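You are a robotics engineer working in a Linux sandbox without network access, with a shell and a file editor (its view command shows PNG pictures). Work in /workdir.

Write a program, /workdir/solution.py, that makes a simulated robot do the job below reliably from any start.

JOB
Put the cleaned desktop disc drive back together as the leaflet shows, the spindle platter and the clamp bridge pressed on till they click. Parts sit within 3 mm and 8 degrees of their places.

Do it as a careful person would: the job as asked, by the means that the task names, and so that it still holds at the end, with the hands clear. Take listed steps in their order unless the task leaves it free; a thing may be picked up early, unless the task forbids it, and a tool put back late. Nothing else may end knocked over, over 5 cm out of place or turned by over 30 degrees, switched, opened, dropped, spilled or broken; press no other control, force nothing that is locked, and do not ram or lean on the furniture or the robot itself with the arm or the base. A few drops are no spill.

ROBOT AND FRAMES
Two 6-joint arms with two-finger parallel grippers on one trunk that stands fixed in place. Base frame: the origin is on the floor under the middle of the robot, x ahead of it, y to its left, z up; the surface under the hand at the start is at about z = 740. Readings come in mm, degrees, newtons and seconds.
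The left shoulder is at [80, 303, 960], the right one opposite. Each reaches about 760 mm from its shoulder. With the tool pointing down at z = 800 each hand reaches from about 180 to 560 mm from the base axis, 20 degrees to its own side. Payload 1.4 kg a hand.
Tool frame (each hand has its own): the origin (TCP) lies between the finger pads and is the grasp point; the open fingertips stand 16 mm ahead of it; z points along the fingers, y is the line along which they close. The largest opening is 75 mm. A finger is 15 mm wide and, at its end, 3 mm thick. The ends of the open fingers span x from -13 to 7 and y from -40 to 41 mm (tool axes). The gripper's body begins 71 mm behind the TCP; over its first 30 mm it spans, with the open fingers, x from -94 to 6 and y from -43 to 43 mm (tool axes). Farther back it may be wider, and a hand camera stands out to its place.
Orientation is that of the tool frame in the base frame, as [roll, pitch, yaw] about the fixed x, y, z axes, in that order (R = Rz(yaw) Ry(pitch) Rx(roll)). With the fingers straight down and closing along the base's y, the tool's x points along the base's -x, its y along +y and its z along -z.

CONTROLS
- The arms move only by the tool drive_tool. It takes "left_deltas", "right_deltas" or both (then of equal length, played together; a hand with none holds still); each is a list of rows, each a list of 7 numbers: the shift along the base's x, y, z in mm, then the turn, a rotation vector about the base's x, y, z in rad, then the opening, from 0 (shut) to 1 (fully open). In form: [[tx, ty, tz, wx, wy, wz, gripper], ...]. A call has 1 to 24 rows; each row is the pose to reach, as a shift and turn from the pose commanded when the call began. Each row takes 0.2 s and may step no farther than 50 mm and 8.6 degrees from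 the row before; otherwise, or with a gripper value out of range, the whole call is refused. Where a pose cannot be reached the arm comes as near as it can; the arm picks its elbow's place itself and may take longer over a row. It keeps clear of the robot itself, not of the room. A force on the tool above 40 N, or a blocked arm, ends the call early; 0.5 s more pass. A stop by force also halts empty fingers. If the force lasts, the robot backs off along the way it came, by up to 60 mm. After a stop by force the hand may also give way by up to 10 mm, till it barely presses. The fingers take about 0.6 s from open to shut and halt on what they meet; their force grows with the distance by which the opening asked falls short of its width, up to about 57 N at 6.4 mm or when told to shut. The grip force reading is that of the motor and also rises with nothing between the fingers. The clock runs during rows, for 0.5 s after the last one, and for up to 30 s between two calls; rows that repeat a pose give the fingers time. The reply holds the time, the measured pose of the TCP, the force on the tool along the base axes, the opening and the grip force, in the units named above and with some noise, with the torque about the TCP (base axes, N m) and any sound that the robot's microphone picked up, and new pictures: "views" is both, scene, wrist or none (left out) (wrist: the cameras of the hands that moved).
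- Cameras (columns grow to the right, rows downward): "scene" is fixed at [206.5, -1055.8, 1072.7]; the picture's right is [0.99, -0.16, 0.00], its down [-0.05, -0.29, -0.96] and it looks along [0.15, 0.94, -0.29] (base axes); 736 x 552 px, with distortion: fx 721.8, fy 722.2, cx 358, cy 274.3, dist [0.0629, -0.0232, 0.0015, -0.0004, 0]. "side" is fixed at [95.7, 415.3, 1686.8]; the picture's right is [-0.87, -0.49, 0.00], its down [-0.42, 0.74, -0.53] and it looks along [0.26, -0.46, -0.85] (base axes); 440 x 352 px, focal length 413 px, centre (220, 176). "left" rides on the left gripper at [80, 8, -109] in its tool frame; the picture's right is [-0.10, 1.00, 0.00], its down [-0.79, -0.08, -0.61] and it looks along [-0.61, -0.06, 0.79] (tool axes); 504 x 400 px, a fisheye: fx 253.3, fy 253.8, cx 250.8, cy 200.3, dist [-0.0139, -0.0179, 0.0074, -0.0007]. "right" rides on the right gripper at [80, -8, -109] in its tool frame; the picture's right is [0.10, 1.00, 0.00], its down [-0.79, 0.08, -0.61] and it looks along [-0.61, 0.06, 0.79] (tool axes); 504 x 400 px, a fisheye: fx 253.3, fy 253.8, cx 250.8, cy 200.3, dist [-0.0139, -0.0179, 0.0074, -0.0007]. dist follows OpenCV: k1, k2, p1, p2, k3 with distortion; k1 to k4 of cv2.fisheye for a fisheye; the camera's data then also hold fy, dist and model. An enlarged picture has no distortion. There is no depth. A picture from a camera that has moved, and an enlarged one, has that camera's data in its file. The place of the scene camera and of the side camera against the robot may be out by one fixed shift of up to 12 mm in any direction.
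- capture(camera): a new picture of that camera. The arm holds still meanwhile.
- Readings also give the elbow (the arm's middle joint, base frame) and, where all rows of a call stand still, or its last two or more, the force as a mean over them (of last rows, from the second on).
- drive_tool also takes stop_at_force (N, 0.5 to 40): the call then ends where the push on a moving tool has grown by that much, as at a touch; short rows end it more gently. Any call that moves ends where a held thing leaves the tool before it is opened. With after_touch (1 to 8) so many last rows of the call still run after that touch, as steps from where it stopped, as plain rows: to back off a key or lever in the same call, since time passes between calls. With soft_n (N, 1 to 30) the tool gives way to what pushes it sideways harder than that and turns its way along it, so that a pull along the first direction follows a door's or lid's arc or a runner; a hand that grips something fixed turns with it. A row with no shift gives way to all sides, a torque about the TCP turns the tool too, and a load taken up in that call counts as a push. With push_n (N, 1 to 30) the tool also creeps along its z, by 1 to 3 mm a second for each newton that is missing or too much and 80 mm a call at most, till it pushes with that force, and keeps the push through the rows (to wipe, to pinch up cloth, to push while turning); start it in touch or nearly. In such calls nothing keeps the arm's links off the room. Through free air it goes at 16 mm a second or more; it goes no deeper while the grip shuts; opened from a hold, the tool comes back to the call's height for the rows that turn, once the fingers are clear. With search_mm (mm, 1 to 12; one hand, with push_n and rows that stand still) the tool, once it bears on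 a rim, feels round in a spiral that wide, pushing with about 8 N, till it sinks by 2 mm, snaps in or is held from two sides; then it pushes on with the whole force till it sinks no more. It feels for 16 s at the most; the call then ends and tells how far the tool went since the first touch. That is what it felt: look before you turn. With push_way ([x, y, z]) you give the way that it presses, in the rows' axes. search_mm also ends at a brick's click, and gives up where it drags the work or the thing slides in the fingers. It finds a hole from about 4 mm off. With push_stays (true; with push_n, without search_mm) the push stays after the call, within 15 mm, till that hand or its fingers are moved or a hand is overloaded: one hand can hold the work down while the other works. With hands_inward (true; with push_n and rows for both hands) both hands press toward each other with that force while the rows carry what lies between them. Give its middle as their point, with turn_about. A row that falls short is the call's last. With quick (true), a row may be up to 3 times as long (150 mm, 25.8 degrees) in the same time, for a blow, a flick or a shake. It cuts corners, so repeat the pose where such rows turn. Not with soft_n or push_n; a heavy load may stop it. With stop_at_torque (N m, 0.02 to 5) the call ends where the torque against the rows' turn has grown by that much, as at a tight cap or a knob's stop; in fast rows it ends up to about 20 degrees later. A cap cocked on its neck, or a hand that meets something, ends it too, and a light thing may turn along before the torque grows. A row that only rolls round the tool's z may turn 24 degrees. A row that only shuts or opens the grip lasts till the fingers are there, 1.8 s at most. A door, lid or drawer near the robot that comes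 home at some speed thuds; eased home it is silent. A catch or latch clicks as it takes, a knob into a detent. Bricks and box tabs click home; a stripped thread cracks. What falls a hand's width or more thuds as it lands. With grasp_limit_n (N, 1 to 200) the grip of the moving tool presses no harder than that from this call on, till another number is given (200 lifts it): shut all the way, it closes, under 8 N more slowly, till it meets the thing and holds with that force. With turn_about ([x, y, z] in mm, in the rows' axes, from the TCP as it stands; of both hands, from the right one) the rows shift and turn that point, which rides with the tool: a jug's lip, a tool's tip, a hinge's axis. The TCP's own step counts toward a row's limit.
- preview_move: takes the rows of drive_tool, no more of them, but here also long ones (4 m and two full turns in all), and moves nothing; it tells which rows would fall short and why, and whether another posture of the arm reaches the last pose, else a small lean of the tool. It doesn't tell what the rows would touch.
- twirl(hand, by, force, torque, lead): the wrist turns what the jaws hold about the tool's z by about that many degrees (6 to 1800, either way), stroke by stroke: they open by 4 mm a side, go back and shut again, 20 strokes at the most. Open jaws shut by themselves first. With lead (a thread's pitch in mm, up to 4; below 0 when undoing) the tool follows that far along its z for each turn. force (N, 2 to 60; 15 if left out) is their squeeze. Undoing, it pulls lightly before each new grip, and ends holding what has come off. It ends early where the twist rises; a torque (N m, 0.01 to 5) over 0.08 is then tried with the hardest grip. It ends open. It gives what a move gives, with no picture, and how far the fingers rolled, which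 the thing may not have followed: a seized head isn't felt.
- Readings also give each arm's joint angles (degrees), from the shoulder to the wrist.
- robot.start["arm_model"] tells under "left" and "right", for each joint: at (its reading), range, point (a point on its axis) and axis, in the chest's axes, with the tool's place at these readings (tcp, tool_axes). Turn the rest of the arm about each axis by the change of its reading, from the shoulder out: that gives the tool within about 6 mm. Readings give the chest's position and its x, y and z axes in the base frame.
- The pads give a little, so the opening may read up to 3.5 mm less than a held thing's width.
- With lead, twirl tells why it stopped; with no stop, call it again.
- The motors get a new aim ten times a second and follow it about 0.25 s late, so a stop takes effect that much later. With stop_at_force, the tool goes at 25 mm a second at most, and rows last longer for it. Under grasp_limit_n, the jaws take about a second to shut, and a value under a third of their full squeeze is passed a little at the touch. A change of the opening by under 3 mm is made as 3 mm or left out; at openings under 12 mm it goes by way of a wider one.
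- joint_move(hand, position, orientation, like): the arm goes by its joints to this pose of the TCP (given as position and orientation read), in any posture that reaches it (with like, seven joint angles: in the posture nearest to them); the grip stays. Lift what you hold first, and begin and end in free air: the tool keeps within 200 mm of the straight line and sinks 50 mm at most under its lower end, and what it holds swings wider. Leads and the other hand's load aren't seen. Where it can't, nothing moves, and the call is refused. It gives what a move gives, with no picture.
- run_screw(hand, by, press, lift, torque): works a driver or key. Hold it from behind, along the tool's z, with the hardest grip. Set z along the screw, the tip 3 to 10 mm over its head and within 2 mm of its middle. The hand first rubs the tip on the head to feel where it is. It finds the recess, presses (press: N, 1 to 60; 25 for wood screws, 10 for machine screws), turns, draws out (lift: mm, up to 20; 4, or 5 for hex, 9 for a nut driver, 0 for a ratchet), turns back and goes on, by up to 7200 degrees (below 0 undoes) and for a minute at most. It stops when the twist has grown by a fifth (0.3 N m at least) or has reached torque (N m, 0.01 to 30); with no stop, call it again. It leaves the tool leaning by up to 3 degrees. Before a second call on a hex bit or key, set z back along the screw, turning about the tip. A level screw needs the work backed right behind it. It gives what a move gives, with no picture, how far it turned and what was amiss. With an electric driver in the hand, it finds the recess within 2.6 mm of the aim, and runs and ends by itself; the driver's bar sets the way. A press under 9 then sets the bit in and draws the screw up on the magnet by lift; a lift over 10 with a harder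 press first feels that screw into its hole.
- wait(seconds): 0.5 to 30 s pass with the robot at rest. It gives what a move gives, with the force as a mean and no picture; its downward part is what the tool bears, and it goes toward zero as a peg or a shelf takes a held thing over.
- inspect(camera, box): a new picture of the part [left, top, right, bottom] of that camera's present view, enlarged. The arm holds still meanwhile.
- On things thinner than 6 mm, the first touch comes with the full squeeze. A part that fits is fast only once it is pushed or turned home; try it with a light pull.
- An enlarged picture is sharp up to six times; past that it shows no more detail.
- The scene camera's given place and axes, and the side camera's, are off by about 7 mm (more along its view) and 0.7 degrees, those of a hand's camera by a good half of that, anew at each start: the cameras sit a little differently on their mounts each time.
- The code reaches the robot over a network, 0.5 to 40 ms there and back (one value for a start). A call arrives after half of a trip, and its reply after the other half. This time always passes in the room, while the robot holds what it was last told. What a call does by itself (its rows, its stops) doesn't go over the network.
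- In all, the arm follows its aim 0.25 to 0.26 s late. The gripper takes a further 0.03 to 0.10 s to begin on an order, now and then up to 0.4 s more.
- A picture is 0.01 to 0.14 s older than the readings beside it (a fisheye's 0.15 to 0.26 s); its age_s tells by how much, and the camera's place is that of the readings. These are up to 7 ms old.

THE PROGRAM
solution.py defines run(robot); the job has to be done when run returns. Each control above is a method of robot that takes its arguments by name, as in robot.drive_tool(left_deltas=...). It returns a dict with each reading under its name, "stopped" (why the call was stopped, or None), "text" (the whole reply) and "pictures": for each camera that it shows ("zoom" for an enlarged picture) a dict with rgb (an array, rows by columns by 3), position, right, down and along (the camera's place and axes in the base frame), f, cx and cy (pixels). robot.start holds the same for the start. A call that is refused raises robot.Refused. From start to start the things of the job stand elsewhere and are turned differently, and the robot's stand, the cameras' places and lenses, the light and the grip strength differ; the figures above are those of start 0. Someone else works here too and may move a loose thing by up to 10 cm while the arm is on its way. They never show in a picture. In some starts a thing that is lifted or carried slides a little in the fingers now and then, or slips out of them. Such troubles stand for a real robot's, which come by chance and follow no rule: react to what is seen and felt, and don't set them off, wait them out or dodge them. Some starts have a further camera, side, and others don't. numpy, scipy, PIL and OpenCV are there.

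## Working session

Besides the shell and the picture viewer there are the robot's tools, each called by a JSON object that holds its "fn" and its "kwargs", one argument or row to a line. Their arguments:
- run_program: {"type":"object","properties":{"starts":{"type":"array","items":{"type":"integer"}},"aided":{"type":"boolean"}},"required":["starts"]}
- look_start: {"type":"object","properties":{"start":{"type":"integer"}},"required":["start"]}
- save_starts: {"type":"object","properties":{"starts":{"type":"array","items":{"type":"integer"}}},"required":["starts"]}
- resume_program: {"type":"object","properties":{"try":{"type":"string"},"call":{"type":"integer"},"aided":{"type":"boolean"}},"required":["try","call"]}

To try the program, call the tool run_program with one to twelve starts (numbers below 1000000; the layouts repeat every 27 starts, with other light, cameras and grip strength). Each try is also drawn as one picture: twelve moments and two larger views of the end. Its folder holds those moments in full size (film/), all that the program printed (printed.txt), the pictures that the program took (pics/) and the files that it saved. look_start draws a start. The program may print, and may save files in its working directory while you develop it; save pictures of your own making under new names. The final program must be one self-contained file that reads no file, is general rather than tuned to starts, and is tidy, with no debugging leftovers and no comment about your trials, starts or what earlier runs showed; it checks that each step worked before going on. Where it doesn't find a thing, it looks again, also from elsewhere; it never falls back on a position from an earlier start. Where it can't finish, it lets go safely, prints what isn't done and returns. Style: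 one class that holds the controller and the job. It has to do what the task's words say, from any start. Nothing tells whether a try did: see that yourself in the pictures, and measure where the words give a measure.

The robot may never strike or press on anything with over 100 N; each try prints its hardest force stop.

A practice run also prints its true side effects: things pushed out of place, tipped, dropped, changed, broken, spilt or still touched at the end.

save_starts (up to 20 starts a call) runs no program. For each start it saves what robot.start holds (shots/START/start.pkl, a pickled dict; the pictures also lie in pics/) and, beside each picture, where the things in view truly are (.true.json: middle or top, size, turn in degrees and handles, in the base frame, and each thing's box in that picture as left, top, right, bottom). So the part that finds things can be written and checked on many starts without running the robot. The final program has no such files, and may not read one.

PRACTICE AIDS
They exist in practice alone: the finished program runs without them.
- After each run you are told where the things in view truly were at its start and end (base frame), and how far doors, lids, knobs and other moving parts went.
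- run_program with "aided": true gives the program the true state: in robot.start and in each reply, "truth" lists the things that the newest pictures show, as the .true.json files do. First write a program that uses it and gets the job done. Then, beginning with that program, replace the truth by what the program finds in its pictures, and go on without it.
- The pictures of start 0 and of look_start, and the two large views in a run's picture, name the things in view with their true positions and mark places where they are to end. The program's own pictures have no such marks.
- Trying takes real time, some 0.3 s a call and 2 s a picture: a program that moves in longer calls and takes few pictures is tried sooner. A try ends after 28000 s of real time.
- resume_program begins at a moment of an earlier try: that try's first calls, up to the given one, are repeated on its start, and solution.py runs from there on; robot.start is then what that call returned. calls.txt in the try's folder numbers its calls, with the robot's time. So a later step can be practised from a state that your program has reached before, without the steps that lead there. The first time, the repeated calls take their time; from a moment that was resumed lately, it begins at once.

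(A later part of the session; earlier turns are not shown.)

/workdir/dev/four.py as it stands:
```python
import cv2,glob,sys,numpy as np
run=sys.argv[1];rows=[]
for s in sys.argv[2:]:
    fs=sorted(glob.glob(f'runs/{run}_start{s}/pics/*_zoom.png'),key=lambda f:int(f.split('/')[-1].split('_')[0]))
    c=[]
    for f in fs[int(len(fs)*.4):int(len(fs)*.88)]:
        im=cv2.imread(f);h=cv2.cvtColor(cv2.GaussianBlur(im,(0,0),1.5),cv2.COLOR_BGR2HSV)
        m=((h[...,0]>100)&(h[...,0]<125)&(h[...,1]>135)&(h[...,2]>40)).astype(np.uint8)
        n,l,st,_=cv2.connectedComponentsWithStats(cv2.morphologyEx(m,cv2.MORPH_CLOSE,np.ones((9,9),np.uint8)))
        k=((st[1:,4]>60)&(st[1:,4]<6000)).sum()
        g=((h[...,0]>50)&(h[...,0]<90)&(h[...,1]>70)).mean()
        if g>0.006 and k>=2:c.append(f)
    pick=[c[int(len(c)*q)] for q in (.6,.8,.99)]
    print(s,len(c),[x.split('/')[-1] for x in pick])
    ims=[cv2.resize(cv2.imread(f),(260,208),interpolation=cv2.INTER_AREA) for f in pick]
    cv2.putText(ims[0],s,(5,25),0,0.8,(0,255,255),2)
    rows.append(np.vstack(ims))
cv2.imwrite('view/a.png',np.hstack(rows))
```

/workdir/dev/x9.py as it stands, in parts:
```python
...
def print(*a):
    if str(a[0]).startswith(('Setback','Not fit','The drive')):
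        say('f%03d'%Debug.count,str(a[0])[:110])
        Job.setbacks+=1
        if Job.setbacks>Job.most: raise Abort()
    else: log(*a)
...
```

View /workdir/view/a.png

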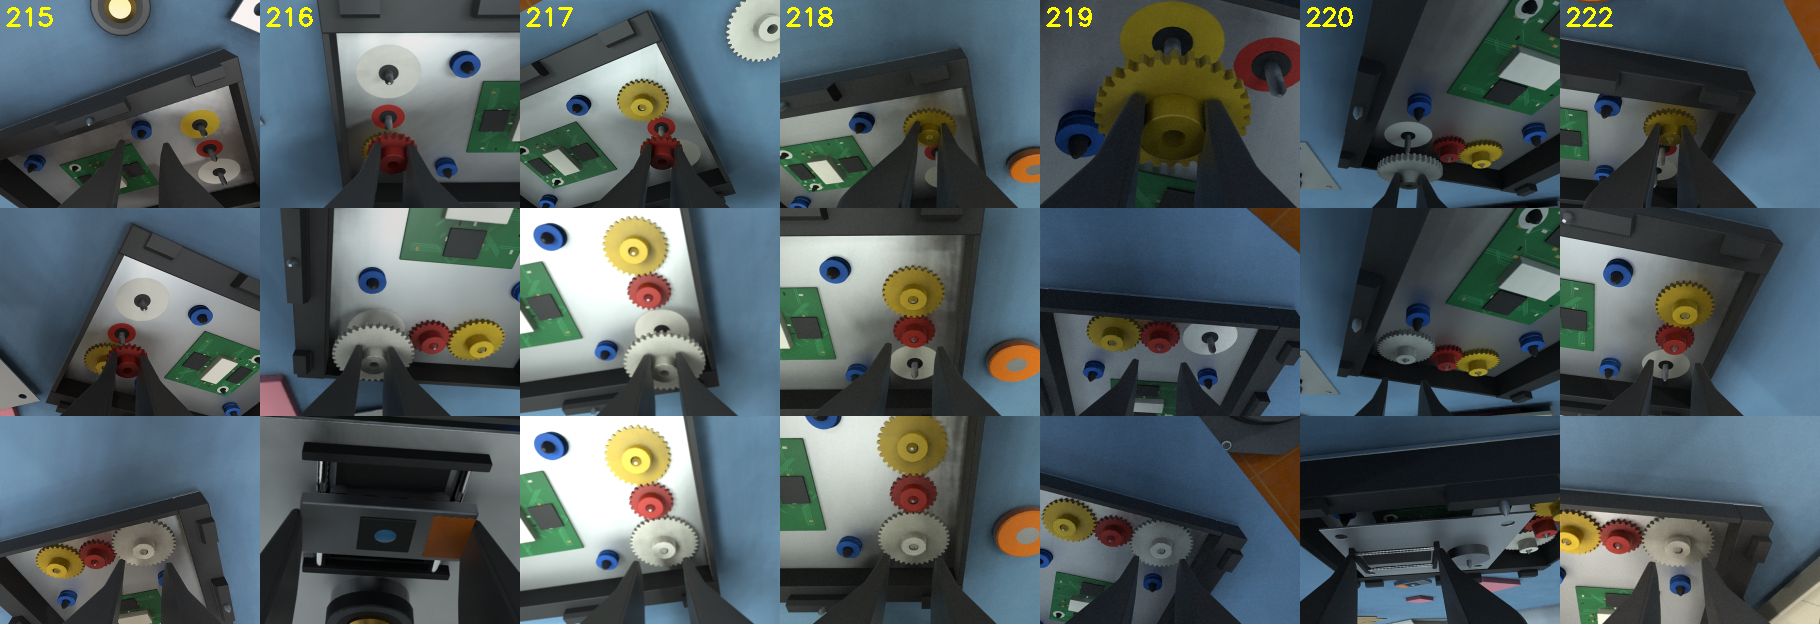

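{"fn": "run_program", "kwargs": {
  "starts": [224,225,226,227,228,229,230,231,232,233,234,235]
}}

```text
start 224: the program ran to its end; ended at 742 s after 734 calls; force stops 0; side effects: none; picture: runs/055_start224/film.png
truly, at the start (base frame, mm): drive chassis middle [298.0, 176.0, 762.0], turned 1.0 degrees; controller board middle [469.0, -81.0, 753.0], turned -62.0 degrees; rubber damper middle [422.0, -6.0, 744.0], turned -173.0 degrees; rubber damper middle [406.0, 152.0, 744.0], turned -103.0 degrees; rubber damper middle [471.0, -171.0, 744.0], turned 173.0 degrees; rubber damper middle [603.0, -74.0, 744.0], turned 129.0 degrees; motor deck middle [322.0, -251.0, 756.0], turned 84.0 degrees; large gear middle [299.0, -73.0, 747.0], turned -39.0 degrees; small gear middle [593.0, 62.0, 747.0], turned 100.0 degrees; medium gear middle [547.0, 198.0, 747.0], turned -129.0 degrees; disc loader middle [351.0, 389.0, 756.0], turned -76.0 degrees; clamp disc middle [382.0, 605.0, 746.0], turned 127.0 degrees; spindle platter middle [504.0, 100.0, 745.0], turned 140.0 degrees; clamp bridge middle [418.0, 542.0, 753.0], turned -2.0 degrees; flat return box lid flap middle [418.0, -457.0, 741.0], turned to 0.0 degrees (shut 90.0, open 0.0); flat return box left lid wing middle [311.0, -547.0, 741.0], turned to 0.0 degrees (shut 90.0, open 0.0)
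truly, at the end (base frame, mm): drive chassis middle [308.0, 69.0, 762.0], turned 80.0 degrees; controller board middle [289.0, 72.0, 748.0], turned 80.0 degrees; rubber damper middle [254.0, 118.0, 748.0], turned -120.0 degrees; rubber damper middle [240.0, 42.0, 748.0], turned -35.0 degrees; rubber damper middle [323.0, 28.0, 748.0], turned -156.0 degrees; rubber damper middle [337.0, 102.0, 748.0], turned -178.0 degrees; motor deck middle [289.0, 72.0, 761.0], turned 80.0 degrees; laser pickup middle [272.0, 75.0, 760.0], turned 80.0 degrees; large gear middle [360.0, 27.0, 751.0], turned -7.0 degrees; small gear middle [366.0, 56.0, 751.0], turned 72.0 degrees; medium gear middle [370.0, 83.0, 751.0], turned -145.0 degrees; disc loader middle [312.0, 68.0, 769.0], turned 80.0 degrees; clamp disc middle [316.0, 68.0, 781.0], turned 63.0 degrees; spindle platter middle [316.0, 67.0, 768.0], turned -165.0 degrees; clamp bridge middle [316.0, 67.0, 781.0], turned -100.0 degrees; antistatic pad middle [354.0, 390.0, 747.0], turned -76.0 degrees
truly, parts that move: flat return box lid flap turns from 90 (shut) to 0 (open) degrees: 0 at the start, 0 to 0 on the way, 0 at the end; flat return box left lid wing turns from 90 (shut) to 0 (open) degrees: 0 at the start, 0 to 0 on the way, 0 at the end
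The drive is assembled.

start 225: the program ran to its end; ended at 753 s after 691 calls; force stops 0; side effects: none; picture: runs/055_start225/film.png
truly, at the start (base frame, mm): drive chassis middle [469.0, 102.0, 762.0], turned -82.0 degrees; controller board middle [645.0, -193.0, 753.0], turned -72.0 degrees; rubber damper middle [629.0, 64.0, 744.0], turned 111.0 degrees; rubber damper middle [633.0, -271.0, 744.0], turned -171.0 degrees; rubber damper middle [637.0, 27.0, 744.0], turned -38.0 degrees; rubber damper middle [331.0, -175.0, 744.0], turned -149.0 degrees; motor deck middle [389.0, -70.0, 748.0], turned 136.0 degrees; laser pickup middle [348.0, -243.0, 745.0], turned -90.0 degrees; large gear middle [561.0, 242.0, 747.0], turned 167.0 degrees; small gear middle [547.0, -252.0, 747.0], turned -157.0 degrees; medium gear middle [528.0, -183.0, 747.0], turned -126.0 degrees; disc loader middle [416.0, 298.0, 756.0], turned -90.0 degrees; clamp disc middle [311.0, 95.0, 746.0], turned 57.0 degrees; spindle platter middle [438.0, -198.0, 745.0], turned 176.0 degrees; clamp bridge middle [483.0, 479.0, 753.0], turned 27.0 degrees; antistatic pad middle [420.0, 298.0, 747.0], turned -90.0 degrees
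truly, at the end (base frame, mm): drive chassis middle [381.0, -18.0, 762.0], turned -160.0 degrees; controller board middle [387.0, -36.0, 748.0], turned -160.0 degrees; rubber damper middle [367.0, -89.0, 748.0], turned -164.0 degrees; rubber damper middle [337.0, -11.0, 748.0], turned -10.0 degrees; rubber damper middle [438.0, -63.0, 748.0], turned -69.0 degrees; motor deck middle [387.0, -36.0, 761.0], turned -160.0 degrees; laser pickup middle [393.0, -53.0, 760.0], turned -160.0 degrees; large gear middle [390.0, 48.0, 751.0], turned 139.0 degrees; small gear middle [362.0, 37.0, 751.0], turned -136.0 degrees; medium gear middle [338.0, 28.0, 751.0], turned -106.0 degrees; disc loader middle [379.0, -14.0, 769.0], turned -160.0 degrees; clamp disc middle [378.0, -11.0, 781.0], turned -20.0 degrees; spindle platter middle [378.0, -11.0, 768.0], turned -164.0 degrees; clamp bridge middle [378.0, -10.0, 781.0], turned 20.0 degrees; antistatic pad middle [420.0, 298.0, 747.0], turned -90.0 degrees; antistatic pad middle [483.0, 479.0, 744.0], turned -63.0 degrees
Setback: the damper was not gripped well.
The drive is assembled.

start 226: the program ran to its end; ended at 759 s after 770 calls; force stops 0; side effects: none; picture: runs/055_start226/film.png
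truly, at the start (base frame, mm): drive chassis middle [557.0, -45.0, 762.0], turned 1.0 degrees; controller board middle [704.0, -209.0, 753.0], turned -87.0 degrees; rubber damper middle [377.0, -257.0, 744.0], turned -177.0 degrees; rubber damper middle [533.0, -381.0, 744.0], turned 112.0 degrees; rubber damper middle [472.0, -271.0, 744.0], turned -8.0 degrees; rubber damper middle [528.0, -291.0, 744.0], turned -102.0 degrees; motor deck middle [432.0, -353.0, 756.0], turned -76.0 degrees; large gear middle [687.0, 38.0, 747.0], turned -9.0 degrees; small gear middle [488.0, -233.0, 747.0], turned 169.0 degrees; medium gear middle [361.0, -45.0, 747.0], turned 34.0 degrees; disc loader middle [502.0, 185.0, 756.0], turned -83.0 degrees; clamp disc middle [368.0, 162.0, 746.0], turned 71.0 degrees; spindle platter middle [391.0, -183.0, 745.0], turned -135.0 degrees; clamp bridge middle [547.0, 366.0, 753.0], turned 21.0 degrees; antistatic pad middle [506.0, 186.0, 747.0], turned -83.0 degrees; antistatic pad middle [593.0, -185.0, 745.0], turned -90.0 degrees
truly, at the end (base frame, mm): drive chassis middle [417.0, -25.0, 762.0], turned -80.0 degrees; controller board middle [436.0, -21.0, 748.0], turned -80.0 degrees; rubber damper middle [485.0, -52.0, 748.0], turned -39.0 degrees; rubber damper middle [389.0, 9.0, 748.0], turned 9.0 degrees; rubber damper middle [471.0, 23.0, 748.0], turned -2.0 degrees; rubber damper middle [401.0, -66.0, 748.0], turned 8.0 degrees; motor deck middle [435.0, -21.0, 761.0], turned -81.0 degrees; laser pickup middle [454.0, -19.0, 760.0], turned -81.0 degrees; large gear middle [354.0, -2.0, 751.0], turned -31.0 degrees; small gear middle [359.0, -32.0, 751.0], turned -138.0 degrees; medium gear middle [364.0, -58.0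, 751.0], turned 27.0 degrees; disc loader middle [413.0, -25.0, 769.0], turned -80.0 degrees; clamp disc middle [409.0, -26.0, 781.0], turned 111.0 degrees; spindle platter middle [409.0, -26.0, 768.0], turned -117.0 degrees; clamp bridge middle [409.0, -26.0, 781.0], turned -80.0 degrees; antistatic pad middle [548.0, 366.0, 744.0], turned -69.0 degrees
truly, parts that move: flat return box lid flap turns from 90 (shut) to 0 (open) degrees: 0 at the start, 0 to 0 on the way, 0 at the end
The drive is assembled.

start 227: the program ran to its end; ended at 883 s after 779 calls; force stops 0; side effects: none; picture: runs/055_start227/film.png
truly, at the start (base frame, mm): drive chassis middle [622.0, 77.0, 762.0], turned -100.0 degrees; controller board middle [671.0, -299.0, 753.0], turned -102.0 degrees; rubber damper middle [656.0, -74.0, 744.0], turned -40.0 degrees; rubber damper middle [381.0, -24.0, 744.0], turned -68.0 degrees; rubber damper middle [525.0, -273.0, 745.0], turned 46.0 degrees; rubber damper middle [384.0, -246.0, 744.0], turned 7.0 degrees; motor deck middle [496.0, -221.0, 753.0], turned 53.0 degrees; laser pickup middle [629.0, -378.0, 745.0], turned 70.0 degrees; large gear middle [534.0, -73.0, 747.0], turned 67.0 degrees; small gear middle [432.0, -345.0, 747.0], turned 156.0 degrees; medium gear middle [470.0, -43.0, 747.0], turned 124.0 degrees; disc loader middle [578.0, 266.0, 756.0], turned -98.0 degrees; clamp disc middle [477.0, 117.0, 746.0], turned -72.0 degrees; spindle platter middle [422.0, 15.0, 745.0], turned 101.0 degrees; clamp bridge middle [579.0, 400.0, 753.0], turned -13.0 degrees; antistatic pad middle [579.0, 400.0, 744.0], turned -103.0 degrees
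truly, at the end (base frame, mm): drive chassis middle [431.0, -47.0, 762.0], turned 179.0 degrees; controller board middle [431.0, -68.0, 748.0], turned 179.0 degrees; rubber damper middle [393.0, -25.0, 748.0], turned -41.0 degrees; rubber damper middle [468.0, -110.0, 748.0], turned -102.0 degrees; rubber damper middle [469.0, -26.0, 748.0], turned 45.0 degrees; rubber damper middle [391.0, -109.0, 748.0], turned 40.0 degrees; motor deck middle [430.0, -67.0, 761.0], turned 179.0 degrees; laser pickup middle [430.0, -86.0, 760.0], turned 179.0 degrees; large gear middle [464.0, 11.0, 751.0], turned 78.0 degrees; small gear middle [433.0, 11.0, 751.0], turned 167.0 degrees; medium gear middle [408.0, 11.0, 751.0], turned 65.0 degrees; disc loader middle [431.0, -44.0, 769.0], turned 179.0 degrees; clamp disc middle [432.0, -40.0, 781.0], turned -133.0 degrees; spindle platter middle [431.0, -40.0, 768.0], turned -174.0 degrees; clamp bridge middle [431.0, -39.0, 781.0], turned -1.0 degrees; antistatic pad middle [579.0, 399.0, 744.0], turned -103.0 degrees
truly, parts that move: flat return box lid flap turns from 90 (shut) to 0 (open) degrees: 0 at the start, 0 to 0 on the way, 0 at the end
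Setback: the damper is not where it should be.
The drive is assembled.

start 228: the program ran to its end; ended at 659 s after 652 calls; force stops 0; side effects: none; picture: runs/055_start228/film.png
truly, at the start (base frame, mm): drive chassis middle [503.0, -99.0, 762.0], turned -92.0 degrees; controller board middle [627.0, -313.0, 753.0], turned -93.0 degrees; rubber damper middle [464.0, -401.0, 744.0], turned 28.0 degrees; rubber damper middle [623.0, -190.0, 744.0], turned 57.0 degrees; rubber damper middle [618.0, -240.0, 744.0], turned -133.0 degrees; rubber damper middle [313.0, -371.0, 744.0], turned 28.0 degrees; motor deck middle [507.0, -274.0, 758.0], turned 106.0 degrees; laser pickup middle [384.0, -538.0, 745.0], turned -40.0 degrees; large gear middle [350.0, -299.0, 747.0], turned -123.0 degrees; small gear middle [567.0, -502.0, 747.0], turned -166.0 degrees; medium gear middle [287.0, -196.0, 747.0], turned 168.0 degrees; disc loader middle [352.0, 93.0, 746.0], turned 178.0 degrees; clamp disc middle [373.0, -36.0, 746.0], turned 55.0 degrees; spindle platter middle [365.0, -442.0, 745.0], turned -119.0 degrees; clamp bridge middle [438.0, 275.0, 753.0], turned -8.0 degrees; antistatic pad middle [498.0, -294.0, 745.0], turned -105.0 degrees
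truly, at the end (base frame, mm): drive chassis middle [466.0, -113.0, 762.0], turned -120.0 degrees; controller board middle [483.0, -123.0, 748.0], turned -120.0 degrees; rubber damper middle [501.0, -177.0, 748.0], turned 106.0 degrees; rubber damper middle [465.0, -69.0, 748.0], turned -87.0 degrees; motor deck middle [482.0, -122.0, 761.0], turned -120.0 degrees; laser pickup middle [497.0, -131.0, 760.0], turned -120.0 degrees; large gear middle [432.0, -56.0, 751.0], turned -132.0 degrees; small gear middle [416.0, -82.0, 751.0], turned -117.0 degrees; medium gear middle [403.0, -104.0, 751.0], turned 168.0 degrees; disc loader middle [463.0, -112.0, 769.0], turned -120.0 degrees; clamp disc middle [459.0, -108.0, 781.0], turned -76.0 degrees; spindle platter middle [459.0, -109.0, 768.0], turned -59.0 degrees; clamp bridge middle [459.0, -109.0, 781.0], turned -120.0 degrees; antistatic pad middle [438.0, 275.0, 744.0], turned -97.0 degrees; antistatic pad middle [498.0, -294.0, 745.0], turned -105.0 degrees; antistatic pad middle [627.0, -313.0, 744.0], turned -93.0 degrees
truly, parts that move: flat return box lid flap turns from 90 (shut) to 0 (open) degrees: 0 at the start, 0 to 0 on the way, 0 at the end
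Setback: the white gear is not where it should be.
The drive is assembled.

start 229: the program ran to its end; ended at 698 s after 670 calls; force stops 0; side effects: none; picture: runs/055_start229/film.png
truly, at the start (base frame, mm): drive chassis middle [654.0, -20.0, 762.0], turned -169.0 degrees; controller board middle [622.0, -357.0, 753.0], turned -100.0 degrees; rubber damper middle [569.0, -245.0, 744.0], turned -177.0 degrees; rubber damper middle [527.0, -352.0, 744.0], turned -81.0 degrees; rubber damper middle [487.0, -406.0, 744.0], turned 27.0 degrees; rubber damper middle [510.0, -486.0, 744.0], turned 112.0 degrees; motor deck middle [480.0, -208.0, 748.0], turned 168.0 degrees; laser pickup middle [556.0, -403.0, 745.0], turned 77.0 degrees; large gear middle [467.0, -98.0, 747.0], turned -60.0 degrees; small gear middle [574.0, -203.0, 747.0], turned -32.0 degrees; medium gear middle [605.0, -434.0, 747.0], turned -103.0 degrees; disc loader middle [435.0, 61.0, 746.0], turned 170.0 degrees; clamp disc middle [465.0, 241.0, 746.0], turned 128.0 degrees; spindle platter middle [395.0, -424.0, 745.0], turned 59.0 degrees; clamp bridge middle [513.0, 314.0, 753.0], turned 5.0 degrees; flat return box left lid wing middle [460.0, -797.0, 741.0], turned to 0.0 degrees (shut 90.0, open 0.0)
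truly, at the end (base frame, mm): drive chassis middle [447.0, -229.0, 762.0], turned -180.0 degrees; controller board middle [447.0, -249.0, 748.0], turned 180.0 degrees; rubber damper middle [484.0, -207.0, 748.0], turned -175.0 degrees; rubber damper middle [409.0, -208.0, 748.0], turned -55.0 degrees; rubber damper middle [484.0, -291.0, 748.0], turned 35.0 degrees; rubber damper middle [409.0, -292.0, 748.0], turned -103.0 degrees; motor deck middle [446.0, -249.0, 761.0], turned -180.0 degrees; laser pickup middle [446.0, -267.0, 760.0], turned -180.0 degrees; large gear middle [478.0, -171.0, 751.0], turned -83.0 degrees; small gear middle [448.0, -171.0, 751.0], turned -47.0 degrees; medium gear middle [423.0, -171.0, 751.0], turned -67.0 degrees; disc loader middle [446.0, -226.0, 769.0], turned -180.0 degrees; clamp disc middle [448.0, -221.0, 781.0], turned 140.0 degrees; spindle platter middle [446.0, -222.0, 768.0], turned 94.0 degrees; clamp bridge middle [447.0, -221.0, 781.0], turned 0.0 degrees; antistatic pad middle [513.0, 314.0, 744.0], turned -85.0 degrees
truly, parts that move: flat return box left lid wing turns from 90 (shut) to 0 (open) degrees: 0 at the start, 0 to 0 on the way, 0 at the end; flat return box lid flap turns from 90 (shut) to 0 (open) degrees: 0 at the start, 0 to 0 on the way, 0 at the end
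The drive is assembled.

start 230: the program ran to its end; ended at 735 s after 693 calls; force stops 0; side effects: none; picture: runs/055_start230/film.png
truly, at the start (base frame, mm): drive chassis middle [442.0, 163.0, 762.0], turned 13.0 degrees; controller board middle [566.0, -127.0, 753.0], turned -125.0 degrees; rubber damper middle [595.0, 144.0, 744.0], turned 36.0 degrees; rubber damper middle [582.0, -198.0, 744.0], turned -122.0 degrees; rubber damper middle [403.0, -113.0, 744.0], turned 177.0 degrees; rubber damper middle [487.0, -111.0, 744.0], turned 57.0 degrees; motor deck middle [370.0, -221.0, 748.0], turned 14.0 degrees; laser pickup middle [573.0, 74.0, 745.0], turned -67.0 degrees; large gear middle [302.0, 91.0, 747.0], turned -139.0 degrees; small gear middle [353.0, 16.0, 747.0], turned 97.0 degrees; medium gear middle [427.0, -35.0, 747.0], turned 130.0 degrees; disc loader middle [523.0, 368.0, 756.0], turned -99.0 degrees; clamp disc middle [387.0, 544.0, 746.0], turned 91.0 degrees; spindle platter middle [274.0, -16.0, 745.0], turned -49.0 degrees; clamp bridge middle [447.0, 484.0, 753.0], turned 1.0 degrees; antistatic pad middle [527.0, 368.0, 747.0], turned -99.0 degrees
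truly, at the end (base frame, mm): drive chassis middle [452.0, 89.0, 762.0], turned 0.0 degrees; motor deck middle [452.0, 108.0, 761.0], turned 0.0 degrees; laser pickup middle [452.0, 127.0, 760.0], turned 0.0 degrees; large gear middle [420.0, 31.0, 751.0], turned -109.0 degrees; small gear middle [450.0, 31.0, 751.0], turned -178.0 degrees; medium gear middle [476.0, 31.0, 751.0], turned 166.0 degrees; disc loader middle [453.0, 86.0, 769.0], turned 0.0 degrees; clamp disc middle [452.0, 81.0, 781.0], turned -29.0 degrees; spindle platter middle [452.0, 81.0, 768.0], turned -15.0 degrees; clamp bridge middle [452.0, 81.0, 781.0], turned 0.0 degrees; antistatic pad middle [447.0, 484.0, 744.0], turned -89.0 degrees; flat return box lid flap middle [468.0, -507.0, 741.0], turned to 0.0 degrees (shut 90.0, open 0.0); flat return box left lid wing middle [361.0, -597.0, 741.0], turned to 0.0 degrees (shut 90.0, open 0.0); antistatic pad middle [527.0, 368.0, 747.0], turned -99.0 degrees; flat return box lid middle [468.0, -601.0, 741.0], turned to 0.0 degrees (shut 90.0, open 0.0); flat return box left back ear middle [350.0, -699.0, 741.0], turned to 0.0 degrees (shut 90.0, open 0.0)
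truly, parts that move: flat return box lid flap turns from 90 (shut) to 0 (open) degrees: 0 at the start, 0 to 0 on the way, 0 at the end; flat return box left lid wing turns from 90 (shut) to 0 (open) degrees: 0 at the start, 0 to 0 on the way, 0 at the end; flat return box lid turns from 90 (shut) to 0 (open) degrees: 0 at the start, 0 to 0 on the way, 0 at the end; flat return box left back ear turns from 90 (shut) to 0 (open) degrees: 0 at the start, 0 to 0 on the way, 0 at the end
Setback: the deck is not where it should be.
Setback: the loader has slipped out of the fingers.
The drive is assembled.

start 231: the program ran to its end; ended at 764 s after 668 calls; force stops 0; side effects: none; picture: runs/055_start231/film.png
truly, at the start (base frame, mm): drive chassis middle [571.0, 39.0, 762.0], turned -84.0 degrees; controller board middle [548.0, -269.0, 753.0], turned -63.0 degrees; rubber damper middle [497.0, 163.0, 744.0], turned 104.0 degrees; rubber damper middle [450.0, 9.0, 744.0], turned -102.0 degrees; rubber damper middle [380.0, -354.0, 744.0], turned 154.0 degrees; rubber damper middle [720.0, -159.0, 744.0], turned -53.0 degrees; motor deck middle [578.0, -141.0, 758.0], turned -88.0 degrees; laser pickup middle [576.0, -388.0, 745.0], turned 107.0 degrees; large gear middle [391.0, 125.0, 747.0], turned -95.0 degrees; small gear middle [413.0, 42.0, 747.0], turned 153.0 degrees; medium gear middle [426.0, -171.0, 747.0], turned 123.0 degrees; disc loader middle [629.0, 239.0, 756.0], turned -85.0 degrees; clamp disc middle [461.0, 230.0, 746.0], turned 18.0 degrees; spindle platter middle [625.0, -327.0, 745.0], turned 137.0 degrees; clamp bridge middle [545.0, 405.0, 753.0], turned -11.0 degrees; flat return box left lid wing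 middle [460.0, -697.0, 741.0], turned to 0.0 degrees (shut 90.0, open 0.0)
truly, at the end (base frame, mm): drive chassis middle [471.0, 3.0, 762.0], turned -160.0 degrees; controller board middle [478.0, -15.0, 748.0], turned -160.0 degrees; rubber damper middle [527.0, -42.0, 748.0], turned 74.0 degrees; rubber damper middle [499.0, 37.0, 748.0], turned 154.0 degrees; rubber damper middle [455.0, -68.0, 748.0], turned -159.0 degrees; motor deck middle [477.0, -15.0, 761.0], turned -160.0 degrees; laser pickup middle [484.0, -33.0, 760.0], turned -160.0 degrees; large gear middle [481.0, 69.0, 751.0], turned -99.0 degrees; small gear middle [453.0, 59.0, 751.0], turned -178.0 degrees; medium gear middle [428.0, 50.0, 751.0], turned 130.0 degrees; disc loader middle [469.0, 7.0, 769.0], turned -160.0 degrees; clamp disc middle [469.0, 10.0, 781.0], turned -34.0 degrees; spindle platter middle [468.0, 10.0, 768.0], turned -179.0 degrees; clamp bridge middle [468.0, 11.0, 781.0], turned 20.0 degrees; antistatic pad middle [545.0, 405.0, 744.0], turned -101.0 degrees; antistatic pad middle [548.0, -269.0, 744.0], turned -63.0 degrees
truly, parts that move: flat return box left lid wing turns from 90 (shut) to 0 (open) degrees: 0 at the start, 0 to 0 on the way, 0 at the end
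The drive is assembled.

start 232: the program ran to its end; ended at 746 s after 690 calls; force stops 0; side effects: none; picture: runs/055_start232/film.png
truly, at the start (base frame, mm): drive chassis middle [401.0, 225.0, 762.0], turned 6.0 degrees; controller board middle [464.0, -150.0, 753.0], turned -96.0 degrees; rubber damper middle [326.0, 25.0, 744.0], turned -147.0 degrees; rubber damper middle [451.0, 25.0, 744.0], turned -145.0 degrees; rubber damper middle [509.0, -271.0, 744.0], turned -86.0 degrees; rubber damper middle [332.0, 86.0, 744.0], turned 74.0 degrees; motor deck middle [359.0, -65.0, 756.0], turned 6.0 degrees; laser pickup middle [253.0, 81.0, 745.0], turned 122.0 degrees; large gear middle [308.0, -162.0, 747.0], turned 19.0 degrees; small gear middle [336.0, -281.0, 747.0], turned 146.0 degrees; medium gear middle [573.0, -187.0, 747.0], turned 22.0 degrees; disc loader middle [430.0, 408.0, 756.0], turned -87.0 degrees; clamp disc middle [546.0, 209.0, 746.0], turned -105.0 degrees; spindle platter middle [501.0, -84.0, 745.0], turned -171.0 degrees; clamp bridge middle [443.0, 556.0, 753.0], turned -30.0 degrees; flat return box left lid wing middle [311.0, -547.0, 741.0], turned to 0.0 degrees (shut 90.0, open 0.0)
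truly, at the end (base frame, mm): drive chassis middle [293.0, 132.0, 762.0], turned 0.0 degrees; controller board middle [293.0, 152.0, 748.0], turned -1.0 degrees; rubber damper middle [255.0, 195.0, 748.0], turned -23.0 degrees; motor deck middle [293.0, 151.0, 761.0], turned 0.0 degrees; laser pickup middle [293.0, 170.0, 760.0], turned -1.0 degrees; large gear middle [260.0, 75.0, 751.0], turned 55.0 degrees; small gear middle [291.0, 75.0, 751.0], turned 160.0 degrees; medium gear middle [317.0, 74.0, 751.0], turned 56.0 degrees; disc loader middle [292.0, 129.0, 769.0], turned 0.0 degrees; clamp disc middle [292.0, 125.0, 781.0], turned -177.0 degrees; spindle platter middle [293.0, 124.0, 768.0], turned -137.0 degrees; clamp bridge middle [293.0, 124.0, 781.0], turned 0.0 degrees; antistatic pad middle [434.0, 409.0, 747.0], turned -87.0 degrees; flat return box lid flap middle [418.0, -457.0, 741.0], turned to 0.0 degrees (shut 90.0, open 0.0); flat return box left lid wing middle [311.0, -547.0, 741.0], turned to 0.0 degrees (shut 90.0, open 0.0); flat return box lid middle [418.0, -551.0, 741.0], turned to 0.0 degrees (shut 90.0, open 0.0)
truly, parts that move: flat return box left lid wing turns from 90 (shut) to 0 (open) degrees: 0 at the start, 0 to 0 on the way, 0 at the end; flat return box lid flap turns from 90 (shut) to 0 (open) degrees: 0 at the start, 0 to 0 on the way, 0 at the end; flat return box lid turns from 90 (shut) to 0 (open) degrees: 0 at the start, 0 to 0 on the way, 0 at the end
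Setback: the loader has slipped out of the fingers.
The drive is assembled.

start 233: the program ran to its end; ended at 741 s after 669 calls; force stops 0; side effects: none; picture: runs/055_start233/film.png
truly, at the start (base frame, mm): drive chassis middle [593.0, 71.0, 762.0], turned -102.0 degrees; controller board middle [476.0, -304.0, 753.0], turned -66.0 degrees; rubber damper middle [658.0, -305.0, 744.0], turned -166.0 degrees; rubber damper middle [580.0, -229.0, 744.0], turned 38.0 degrees; rubber damper middle [538.0, -266.0, 744.0], turned -22.0 degrees; rubber damper middle [382.0, -17.0, 744.0], turned -15.0 degrees; motor deck middle [478.0, -118.0, 758.0], turned 61.0 degrees; laser pickup middle [391.0, -252.0, 745.0], turned 146.0 degrees; large gear middle [436.0, 9.0, 747.0], turned -164.0 degrees; small gear middle [646.0, -215.0, 747.0], turned -175.0 degrees; medium gear middle [390.0, -402.0, 747.0], turned -34.0 degrees; disc loader middle [589.0, 272.0, 756.0], turned -89.0 degrees; clamp disc middle [360.0, 76.0, 746.0], turned -153.0 degrees; spindle platter middle [349.0, -125.0, 745.0], turned -87.0 degrees; clamp bridge middle [447.0, 404.0, 753.0], turned 21.0 degrees; antistatic pad middle [480.0, -93.0, 745.0], turned -64.0 degrees
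truly, at the end (base frame, mm): drive chassis middle [419.0, 50.0, 762.0], turned -140.0 degrees; controller board middle [432.0, 35.0, 748.0], turned -140.0 degrees; rubber damper middle [376.0, 43.0, 748.0], turned -113.0 degrees; rubber damper middle [434.0, 91.0, 748.0], turned 80.0 degrees; rubber damper middle [429.0, -22.0, 748.0], turned 96.0 degrees; rubber damper middle [487.0, 27.0, 748.0], turned -34.0 degrees; motor deck middle [431.0, 36.0, 761.0], turned -140.0 degrees; laser pickup middle [443.0, 22.0, 760.0], turned -141.0 degrees; large gear middle [407.0, 115.0, 751.0], turned 176.0 degrees; small gear middle [384.0, 97.0, 751.0], turned -136.0 degrees; medium gear middle [363.0, 80.0, 751.0], turned 30.0 degrees; disc loader middle [418.0, 53.0, 769.0], turned -140.0 degrees; clamp disc middle [414.0, 56.0, 781.0], turned 139.0 degrees; spindle platter middle [414.0, 57.0, 768.0], turned -71.0 degrees; clamp bridge middle [414.0, 57.0, 781.0], turned 39.0 degrees; antistatic pad middle [447.0, 404.0, 744.0], turned -69.0 degrees
Setback: the deck is not where it should be.
The drive is assembled.

start 234: the program ran to its end; ended at 781 s after 723 calls; force stops 0; side effects: none; picture: runs/055_start234/film.png
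truly, at the start (base frame, mm): drive chassis middle [560.0, -84.0, 762.0], turned -111.0 degrees; controller board middle [697.0, -388.0, 753.0], turned -54.0 degrees; rubber damper middle [424.0, -233.0, 744.0], turned -110.0 degrees; rubber damper middle [359.0, -148.0, 744.0], turned -102.0 degrees; rubber damper middle [448.0, -459.0, 744.0], turned -149.0 degrees; rubber damper middle [543.0, -353.0, 744.0], turned -75.0 degrees; motor deck middle [426.0, -351.0, 748.0], turned 84.0 degrees; laser pickup middle [369.0, -535.0, 745.0], turned 120.0 degrees; large gear middle [355.0, -82.0, 747.0], turned 127.0 degrees; small gear middle [407.0, -455.0, 747.0], turned 49.0 degrees; medium gear middle [499.0, -227.0, 747.0], turned -41.0 degrees; disc loader middle [497.0, 116.0, 756.0], turned -87.0 degrees; clamp disc middle [416.0, -112.0, 746.0], turned 83.0 degrees; spindle platter middle [526.0, -547.0, 745.0], turned -97.0 degrees; clamp bridge middle [519.0, 264.0, 753.0], turned 36.0 degrees; antistatic pad middle [501.0, 116.0, 747.0], turned -87.0 degrees
truly, at the end (base frame, mm): drive chassis middle [433.0, -67.0, 762.0], turned -100.0 degrees; controller board middle [453.0, -71.0, 748.0], turned -100.0 degrees; rubber damper middle [487.0, -116.0, 748.0], turned 15.0 degrees; rubber damper middle [405.0, -101.0, 748.0], turned 16.0 degrees; rubber damper middle [418.0, -26.0, 748.0], turned 148.0 degrees; rubber damper middle [500.0, -41.0, 748.0], turned -79.0 degrees; motor deck middle [451.0, -70.0, 761.0], turned -100.0 degrees; laser pickup middle [469.0, -74.0, 760.0], turned -100.0 degrees; large gear middle [381.0, -26.0, 751.0], turned 171.0 degrees; small gear middle [376.0, -55.0, 751.0], turned 116.0 degrees; medium gear middle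 [372.0, -81.0, 751.0], turned 3.0 degrees; disc loader middle [428.0, -66.0, 769.0], turned -100.0 degrees; clamp disc middle [424.0, -67.0, 781.0], turned -54.0 degrees; spindle platter middle [424.0, -66.0, 768.0], turned 137.0 degrees; clamp bridge middle [425.0, -66.0, 781.0], turned -100.0 degrees; antistatic pad middle [519.0, 264.0, 744.0], turned -54.0 degrees
truly, parts that move: flat return box lid flap turns from 90 (shut) to 0 (open) degrees: 0 at the start, 0 to 0 on the way, 0 at the end
The drive is assembled.

start 235: the program ran to its end; ended at 696 s after 645 calls; force stops 0; side effects: none; picture: runs/055_start235/film.png
truly, at the start (base frame, mm): drive chassis middle [443.0, 174.0, 762.0], turned -91.0 degrees; controller board middle [589.0, -149.0, 753.0], turned -61.0 degrees; rubber damper middle [555.0, 196.0, 744.0], turned 162.0 degrees; rubber damper middle [392.0, 49.0, 744.0], turned -128.0 degrees; rubber damper middle [694.0, -197.0, 744.0], turned 140.0 degrees; rubber damper middle [279.0, -43.0, 744.0], turned -102.0 degrees; motor deck middle [558.0, -2.0, 758.0], turned -47.0 degrees; laser pickup middle [416.0, -110.0, 745.0], turned 97.0 degrees; large gear middle [288.0, 245.0, 747.0], turned 178.0 degrees; small gear middle [537.0, -229.0, 747.0], turned 135.0 degrees; medium gear middle [346.0, -288.0, 747.0], turned 20.0 degrees; disc loader middle [427.0, 350.0, 756.0], turned -77.0 degrees; clamp disc middle [590.0, 334.0, 746.0], turned 31.0 degrees; spindle platter middle [300.0, -137.0, 745.0], turned -174.0 degrees; clamp bridge middle [530.0, 475.0, 753.0], turned 0.0 degrees; antistatic pad middle [431.0, 351.0, 747.0], turned -77.0 degrees
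truly, at the end (base frame, mm): drive chassis middle [382.0, 2.0, 762.0], turned -80.0 degrees; controller board middle [401.0, 6.0, 748.0], turned -80.0 degrees; rubber damper middle [437.0, 51.0, 748.0], turned 155.0 degrees; rubber damper middle [354.0, 36.0, 748.0], turned -58.0 degrees; motor deck middle [401.0, 6.0, 761.0], turned -80.0 degrees; laser pickup middle [419.0, 8.0, 760.0], turned -80.0 degrees; large gear middle [320.0, 24.0, 751.0], turned 159.0 degrees; small gear middle [325.0, -6.0, 751.0], turned 176.0 degrees; medium gear middle [329.0, -32.0, 751.0], turned 50.0 degrees; disc loader middle [379.0, 2.0, 769.0], turned -80.0 degrees; clamp disc middle [373.0, 1.0, 781.0], turned 131.0 degrees; spindle platter middle [375.0, 1.0, 768.0], turned -158.0 degrees; clamp bridge middle [374.0, 1.0, 781.0], turned -80.0 degrees; antistatic pad middle [431.0, 351.0, 747.0], turned -77.0 degrees; flat return box lid flap middle [468.0, -507.0, 741.0], turned to 0.0 degrees (shut 90.0, open 0.0); flat return box left lid wing middle [361.0, -597.0, 741.0], turned to 0.0 degrees (shut 90.0, open 0.0)
truly, parts that move: flat return box lid flap turns from 90 (shut) to 0 (open) degrees: 0 at the start, 0 to 0 on the way, 0 at the end; flat return box left lid wing turns from 90 (shut) to 0 (open) degrees: 0 at the start, 0 to 0 on the way, 0 at the end
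The drive is assembled.
```

```bash
cd /workdir && export OMP_NUM_THREADS=1 OPENBLAS_NUM_THREADS=1 && python3 - <<'E'
s=open('dev/chk053.py').read()
new='''R={
224:([(308,69,80),(289,72,80),(289,72,80),(272,75,80),(360,27),(366,56),(370,83),(312,68,80),(316,68),(316,67),(316,67,-100)],[(254,118),(240,42),(323,28),(337,102)]),
225:([(381,-18,-160),(387,-36,-160),(387,-36,-160),(393,-53,-160),(390,48),(362,37),(338,28),(379,-14,-160),(378,-11),(378,-11),(378,-10,20)],[(367,-89),(337,-11),(438,-63)]),
226:([(417,-25,-80),(436,-21,-80),(435,-21,-81),(454,-19,-81),(354,-2),(359,-32),(364,-58),(413,-25,-80),(409,-26),(409,-26),(409,-26,-80)],[(485,-52),(389,9),(471,23),(401,-66)]),
227:([(431,-47,179),(431,-68,179),(430,-67,179),(430,-86,179),(464,11),(433,11),(408,11),(431,-44,179),(432,-40),(431,-40),(431,-39,-1)],[(393,-25),(468,-110),(469,-26),(391,-109)]),
228:([(466,-113,-120),(483,-123,-120),(482,-122,-120),(497,-131,-120),(432,-56),(416,-82),(403,-104),(463,-112,-120),(459,-108),(459,-109),(459,-109,-120)],[(501,-177),(465,-69)]),
229:([(447,-229,180),(447,-249,180),(446,-249,180),(446,-267,180),(478,-171),(448,-171),(423,-171),(446,-226,180),(448,-221),(446,-222),(447,-221,0)],[(484,-207),(409,-208),(484,-291),(409,-292)]),
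230:([(452,89,0),(np.nan,np.nan),(452,108,0),(452,127,0),(420,31),(450,31),(476,31),(453,86,0),(452,81),(452,81),(452,81,0)],[]),
231:([(471,3,-160),(478,-15,-160),(477,-15,-160),(484,-33,-160),(481,69),(453,59),(428,50),(469,7,-160),(469,10),(468,10),(468,11,20)],[(527,-42),(499,37),(455,-68)]),
232:([(293,132,0),(293,152,-1),(293,151,0),(293,170,-1),(260,75),(291,75),(317,74),(292,129,0),(292,125),(293,124),(293,124,0)],[(255,195)]),
233:([(419,50,-140),(432,35,-140),(431,36,-140),(443,22,-141),(407,115),(384,97),(363,80),(418,53,-140),(414,56),(414,57),(414,57,39)],[(376,43),(434,91),(429,-22),(487,27)]),
234:([(433,-67,-100),(453,-71,-100),(451,-70,-100),(469,-74,-100),(381,-26),(376,-55),(372,-81),(428,-66,-100),(424,-67),(424,-66),(425,-66,-100)],[(487,-116),(405,-101),(418,-26),(500,-41)]),
235:([(382,2,-80),(401,6,-80),(401,6,-80),(419,8,-80),(320,24),(325,-6),(329,-32),(379,2,-80),(373,1),(375,1),(374,1,-80)],[(437,51),(354,36)]),
}
'''
a=s.index('R={');b=s.index('W=[')
exec(s[:a]+new+s[b:])
E
sed -i 's/(.6,.8,.99)/(.3,.5,.7,.9)/' dev/four.py; timeout 400 python3 dev/four.py 055 225 228 230 231 232 235; grep -n "slipped out" -B12 -A3 solution.py | cut -c1-130
```

```text
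224 [0.8 0.4 0.8 0.6 1.6 0.8 0.3 0.4 0.6 0.6] [0.9 0.5 0.3 1. ] 0
225 [1.2 0.5 0.7 1.4 1.1 0.7 0.7 0.6 0.6 0.5] [0.6 1.  0.3] 0
226 [0.9 1.  0.6 1.6 1.2 0.7 0.7 0.4 0.4 0.4] [0.5 0.5 0.5 1. ] 1
227 [1.1 1.2 1.8 0.6 1.  0.4 1.  1.3 1.  0.1] [0.8 0.4 0.5 1.1] 0
228 [0.3 0.7 1.4 0.4 0.8 1.1 1.1 1.  0.1 0.1] [0.3 1. ] 0
229 [0.  1.4 1.3 1.  1.  0.  1.4 1.  1.4 0. ] [1. 1. 1. 1.] 0
230 [nan 0.  0.8 0.  0.  0.  1.4 0.  0.  0. ] [] 0
231 [0.8 0.5 1.1 0.6 0.8 0.9 0.7 0.9 0.6 0.5] [1.  0.4 1.5] 0
232 [0.  0.  0.8 1.4 1.  0.  1.4 1.4 0.  0. ] [1.] 1
233 [0.4 0.6 0.5 0.8 1.5 1.1 1.6 0.2 0.9 0.9] [0.6 0.3 0.7 1. ] 1
234 [0.6 0.8 0.8 0.7 0.2 0.5 1.1 1.8 1.2 0.4] [0.9 0.5 0.3 0.9] 0
235 [0.9 0.8 0.6 0.9 0.5 0.3 1.2 1.2 1.  0.4] [1.  0.5] 0
225 30 ['340_zoom.png', '398_zoom.png', '437_zoom.png', '487_zoom.png']
228 32 ['281_zoom.png', '332_zoom.png', '374_zoom.png', '423_zoom.png']
230 34 ['340_zoom.png', '389_zoom.png', '428_zoom.png', '475_zoom.png']
231 25 ['314_zoom.png', '396_zoom.png', '430_zoom.png', '463_zoom.png']
232 32 ['321_zoom.png', '366_zoom.png', '405_zoom.png', '441_zoom.png']
235 40 ['337_zoom.png', '392_zoom.png', '444_zoom.png', '489_zoom.png']
1236-                 arm.opening / 75] for step in readings]
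1237-        self.reply = self.robot.drive_tool(**{arm.hand + '_deltas': rows}, **options)
1238-        whole = not self.reply['stopped'] and 'out of reach' not in self.reply['text']
1239-        for motors in [*passing, backward(arm.links, read_tool(self.reply, arm.hand))[0]]:
1240-            follow(arm, motors)
1241-        arm.aim = backward(arm.links, readings[-1])[0] if whole else arm.motors
1242-        arm.width = self.reply[arm.hand + '_grip_width']
1243-        arm.berth += 8 * ("robot's body" in self.reply['text'])
1244-        self.clicked |= 'snap' in self.reply['text']
1245-        if arm.load and 'left the tool' in self.reply['text']:
1246-            thing = arm.load
1247-            self.let_go(arm, None, SLID)
1248:            self.lose(thing, 'has slipped out of the fingers')
1249-        return whole
1250-
1251-    def go(self, arm, tools, pace=35, hold=2, touching=False):
```

View /workdir/view/a.png

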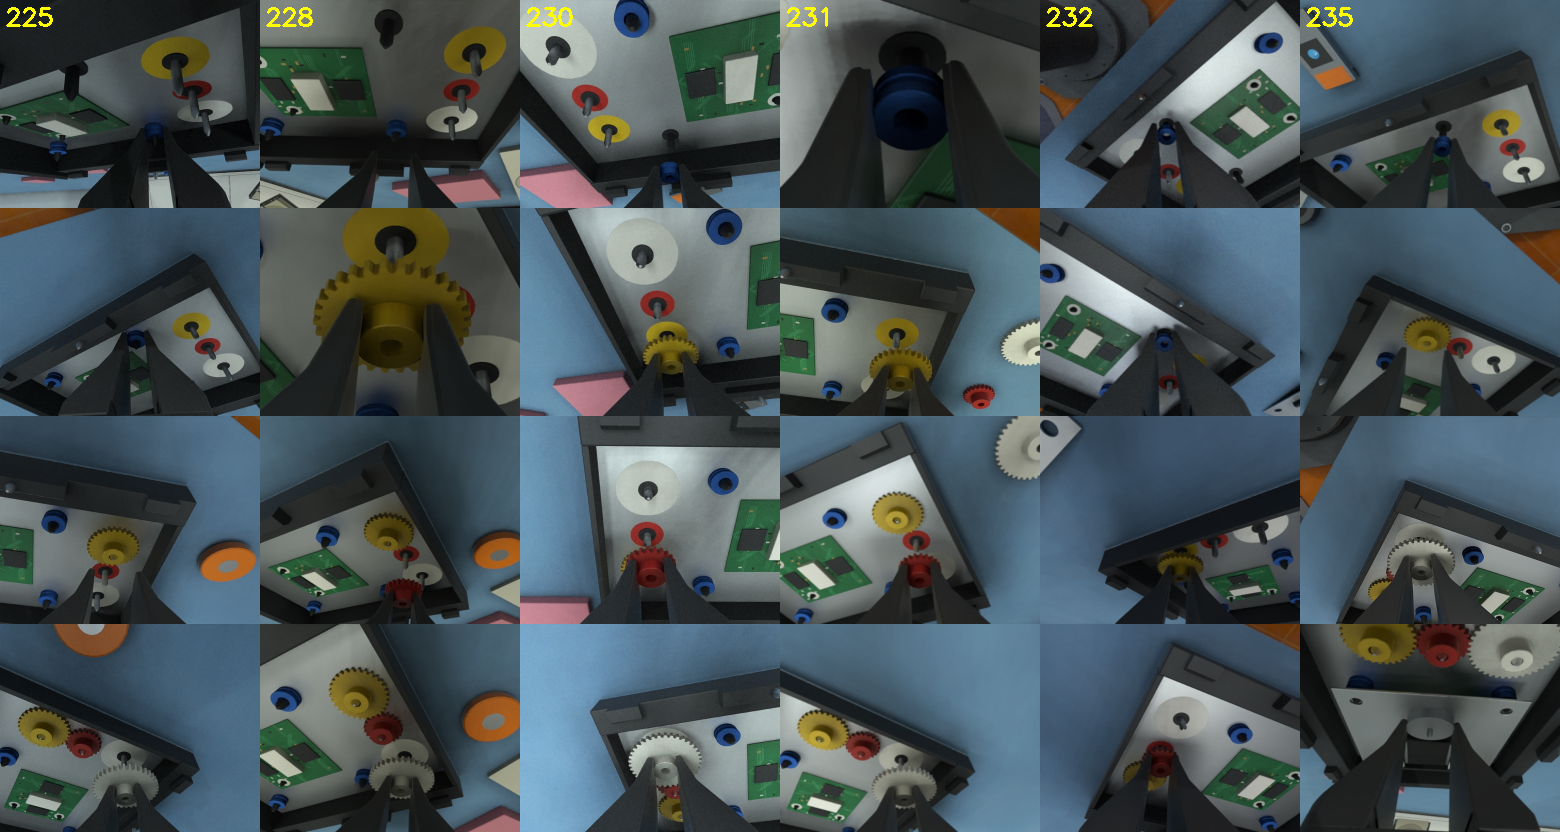

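View /workdir/runs/055_start230/film.png

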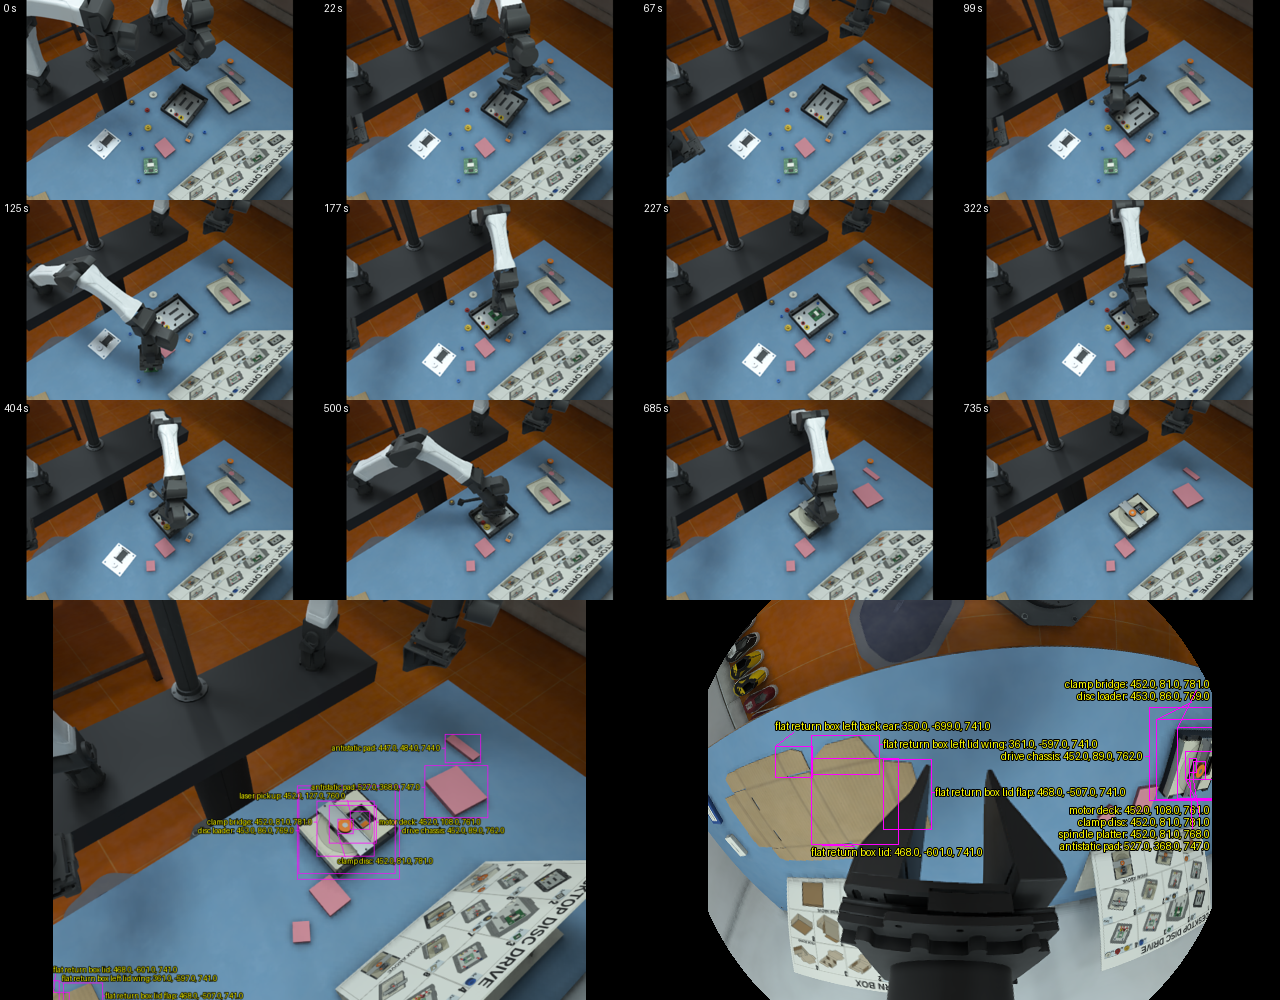

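```bash
cd /workdir && export OMP_NUM_THREADS=1 OPENBLAS_NUM_THREADS=1 && cat > dev/slip.py <<'E'
import cv2,glob,json,numpy as np
rows=[]
for s in (230,232):
    fs=sorted(glob.glob(f'runs/055_start{s}/pics/*.png'),key=lambda f:int(f.split('/')[-1].split('_')[0]))
    names=[f.split('/')[-1] for f in fs]
    wide=[i for i,n in enumerate(names) if 'zoom' not in n and i>len(fs)*0.7]
    print(s,[names[i] for i in wide])
    i=wide[0] if wide else int(len(fs)*0.85)
    pick=fs[i-4:i+3]
    ims=[cv2.resize(cv2.imread(f),(260,208),interpolation=cv2.INTER_AREA) for f in pick]
    for im,f in zip(ims,pick): cv2.putText(im,f'{s} '+f.split('/')[-1][:-4],(5,18),0,0.55,(0,255,255),2)
    rows.append(np.hstack(ims))
cv2.imwrite('view/a.png',np.vstack(rows))
E
timeout 100 python3 dev/slip.py; cmp solution.py runs/055_start235/solution.py && cmp solution.py runs/053_start200/solution.py && echo same
```

```text
230 ['493_right.png', '622_left.png']
232 ['618_left.png']
same
```

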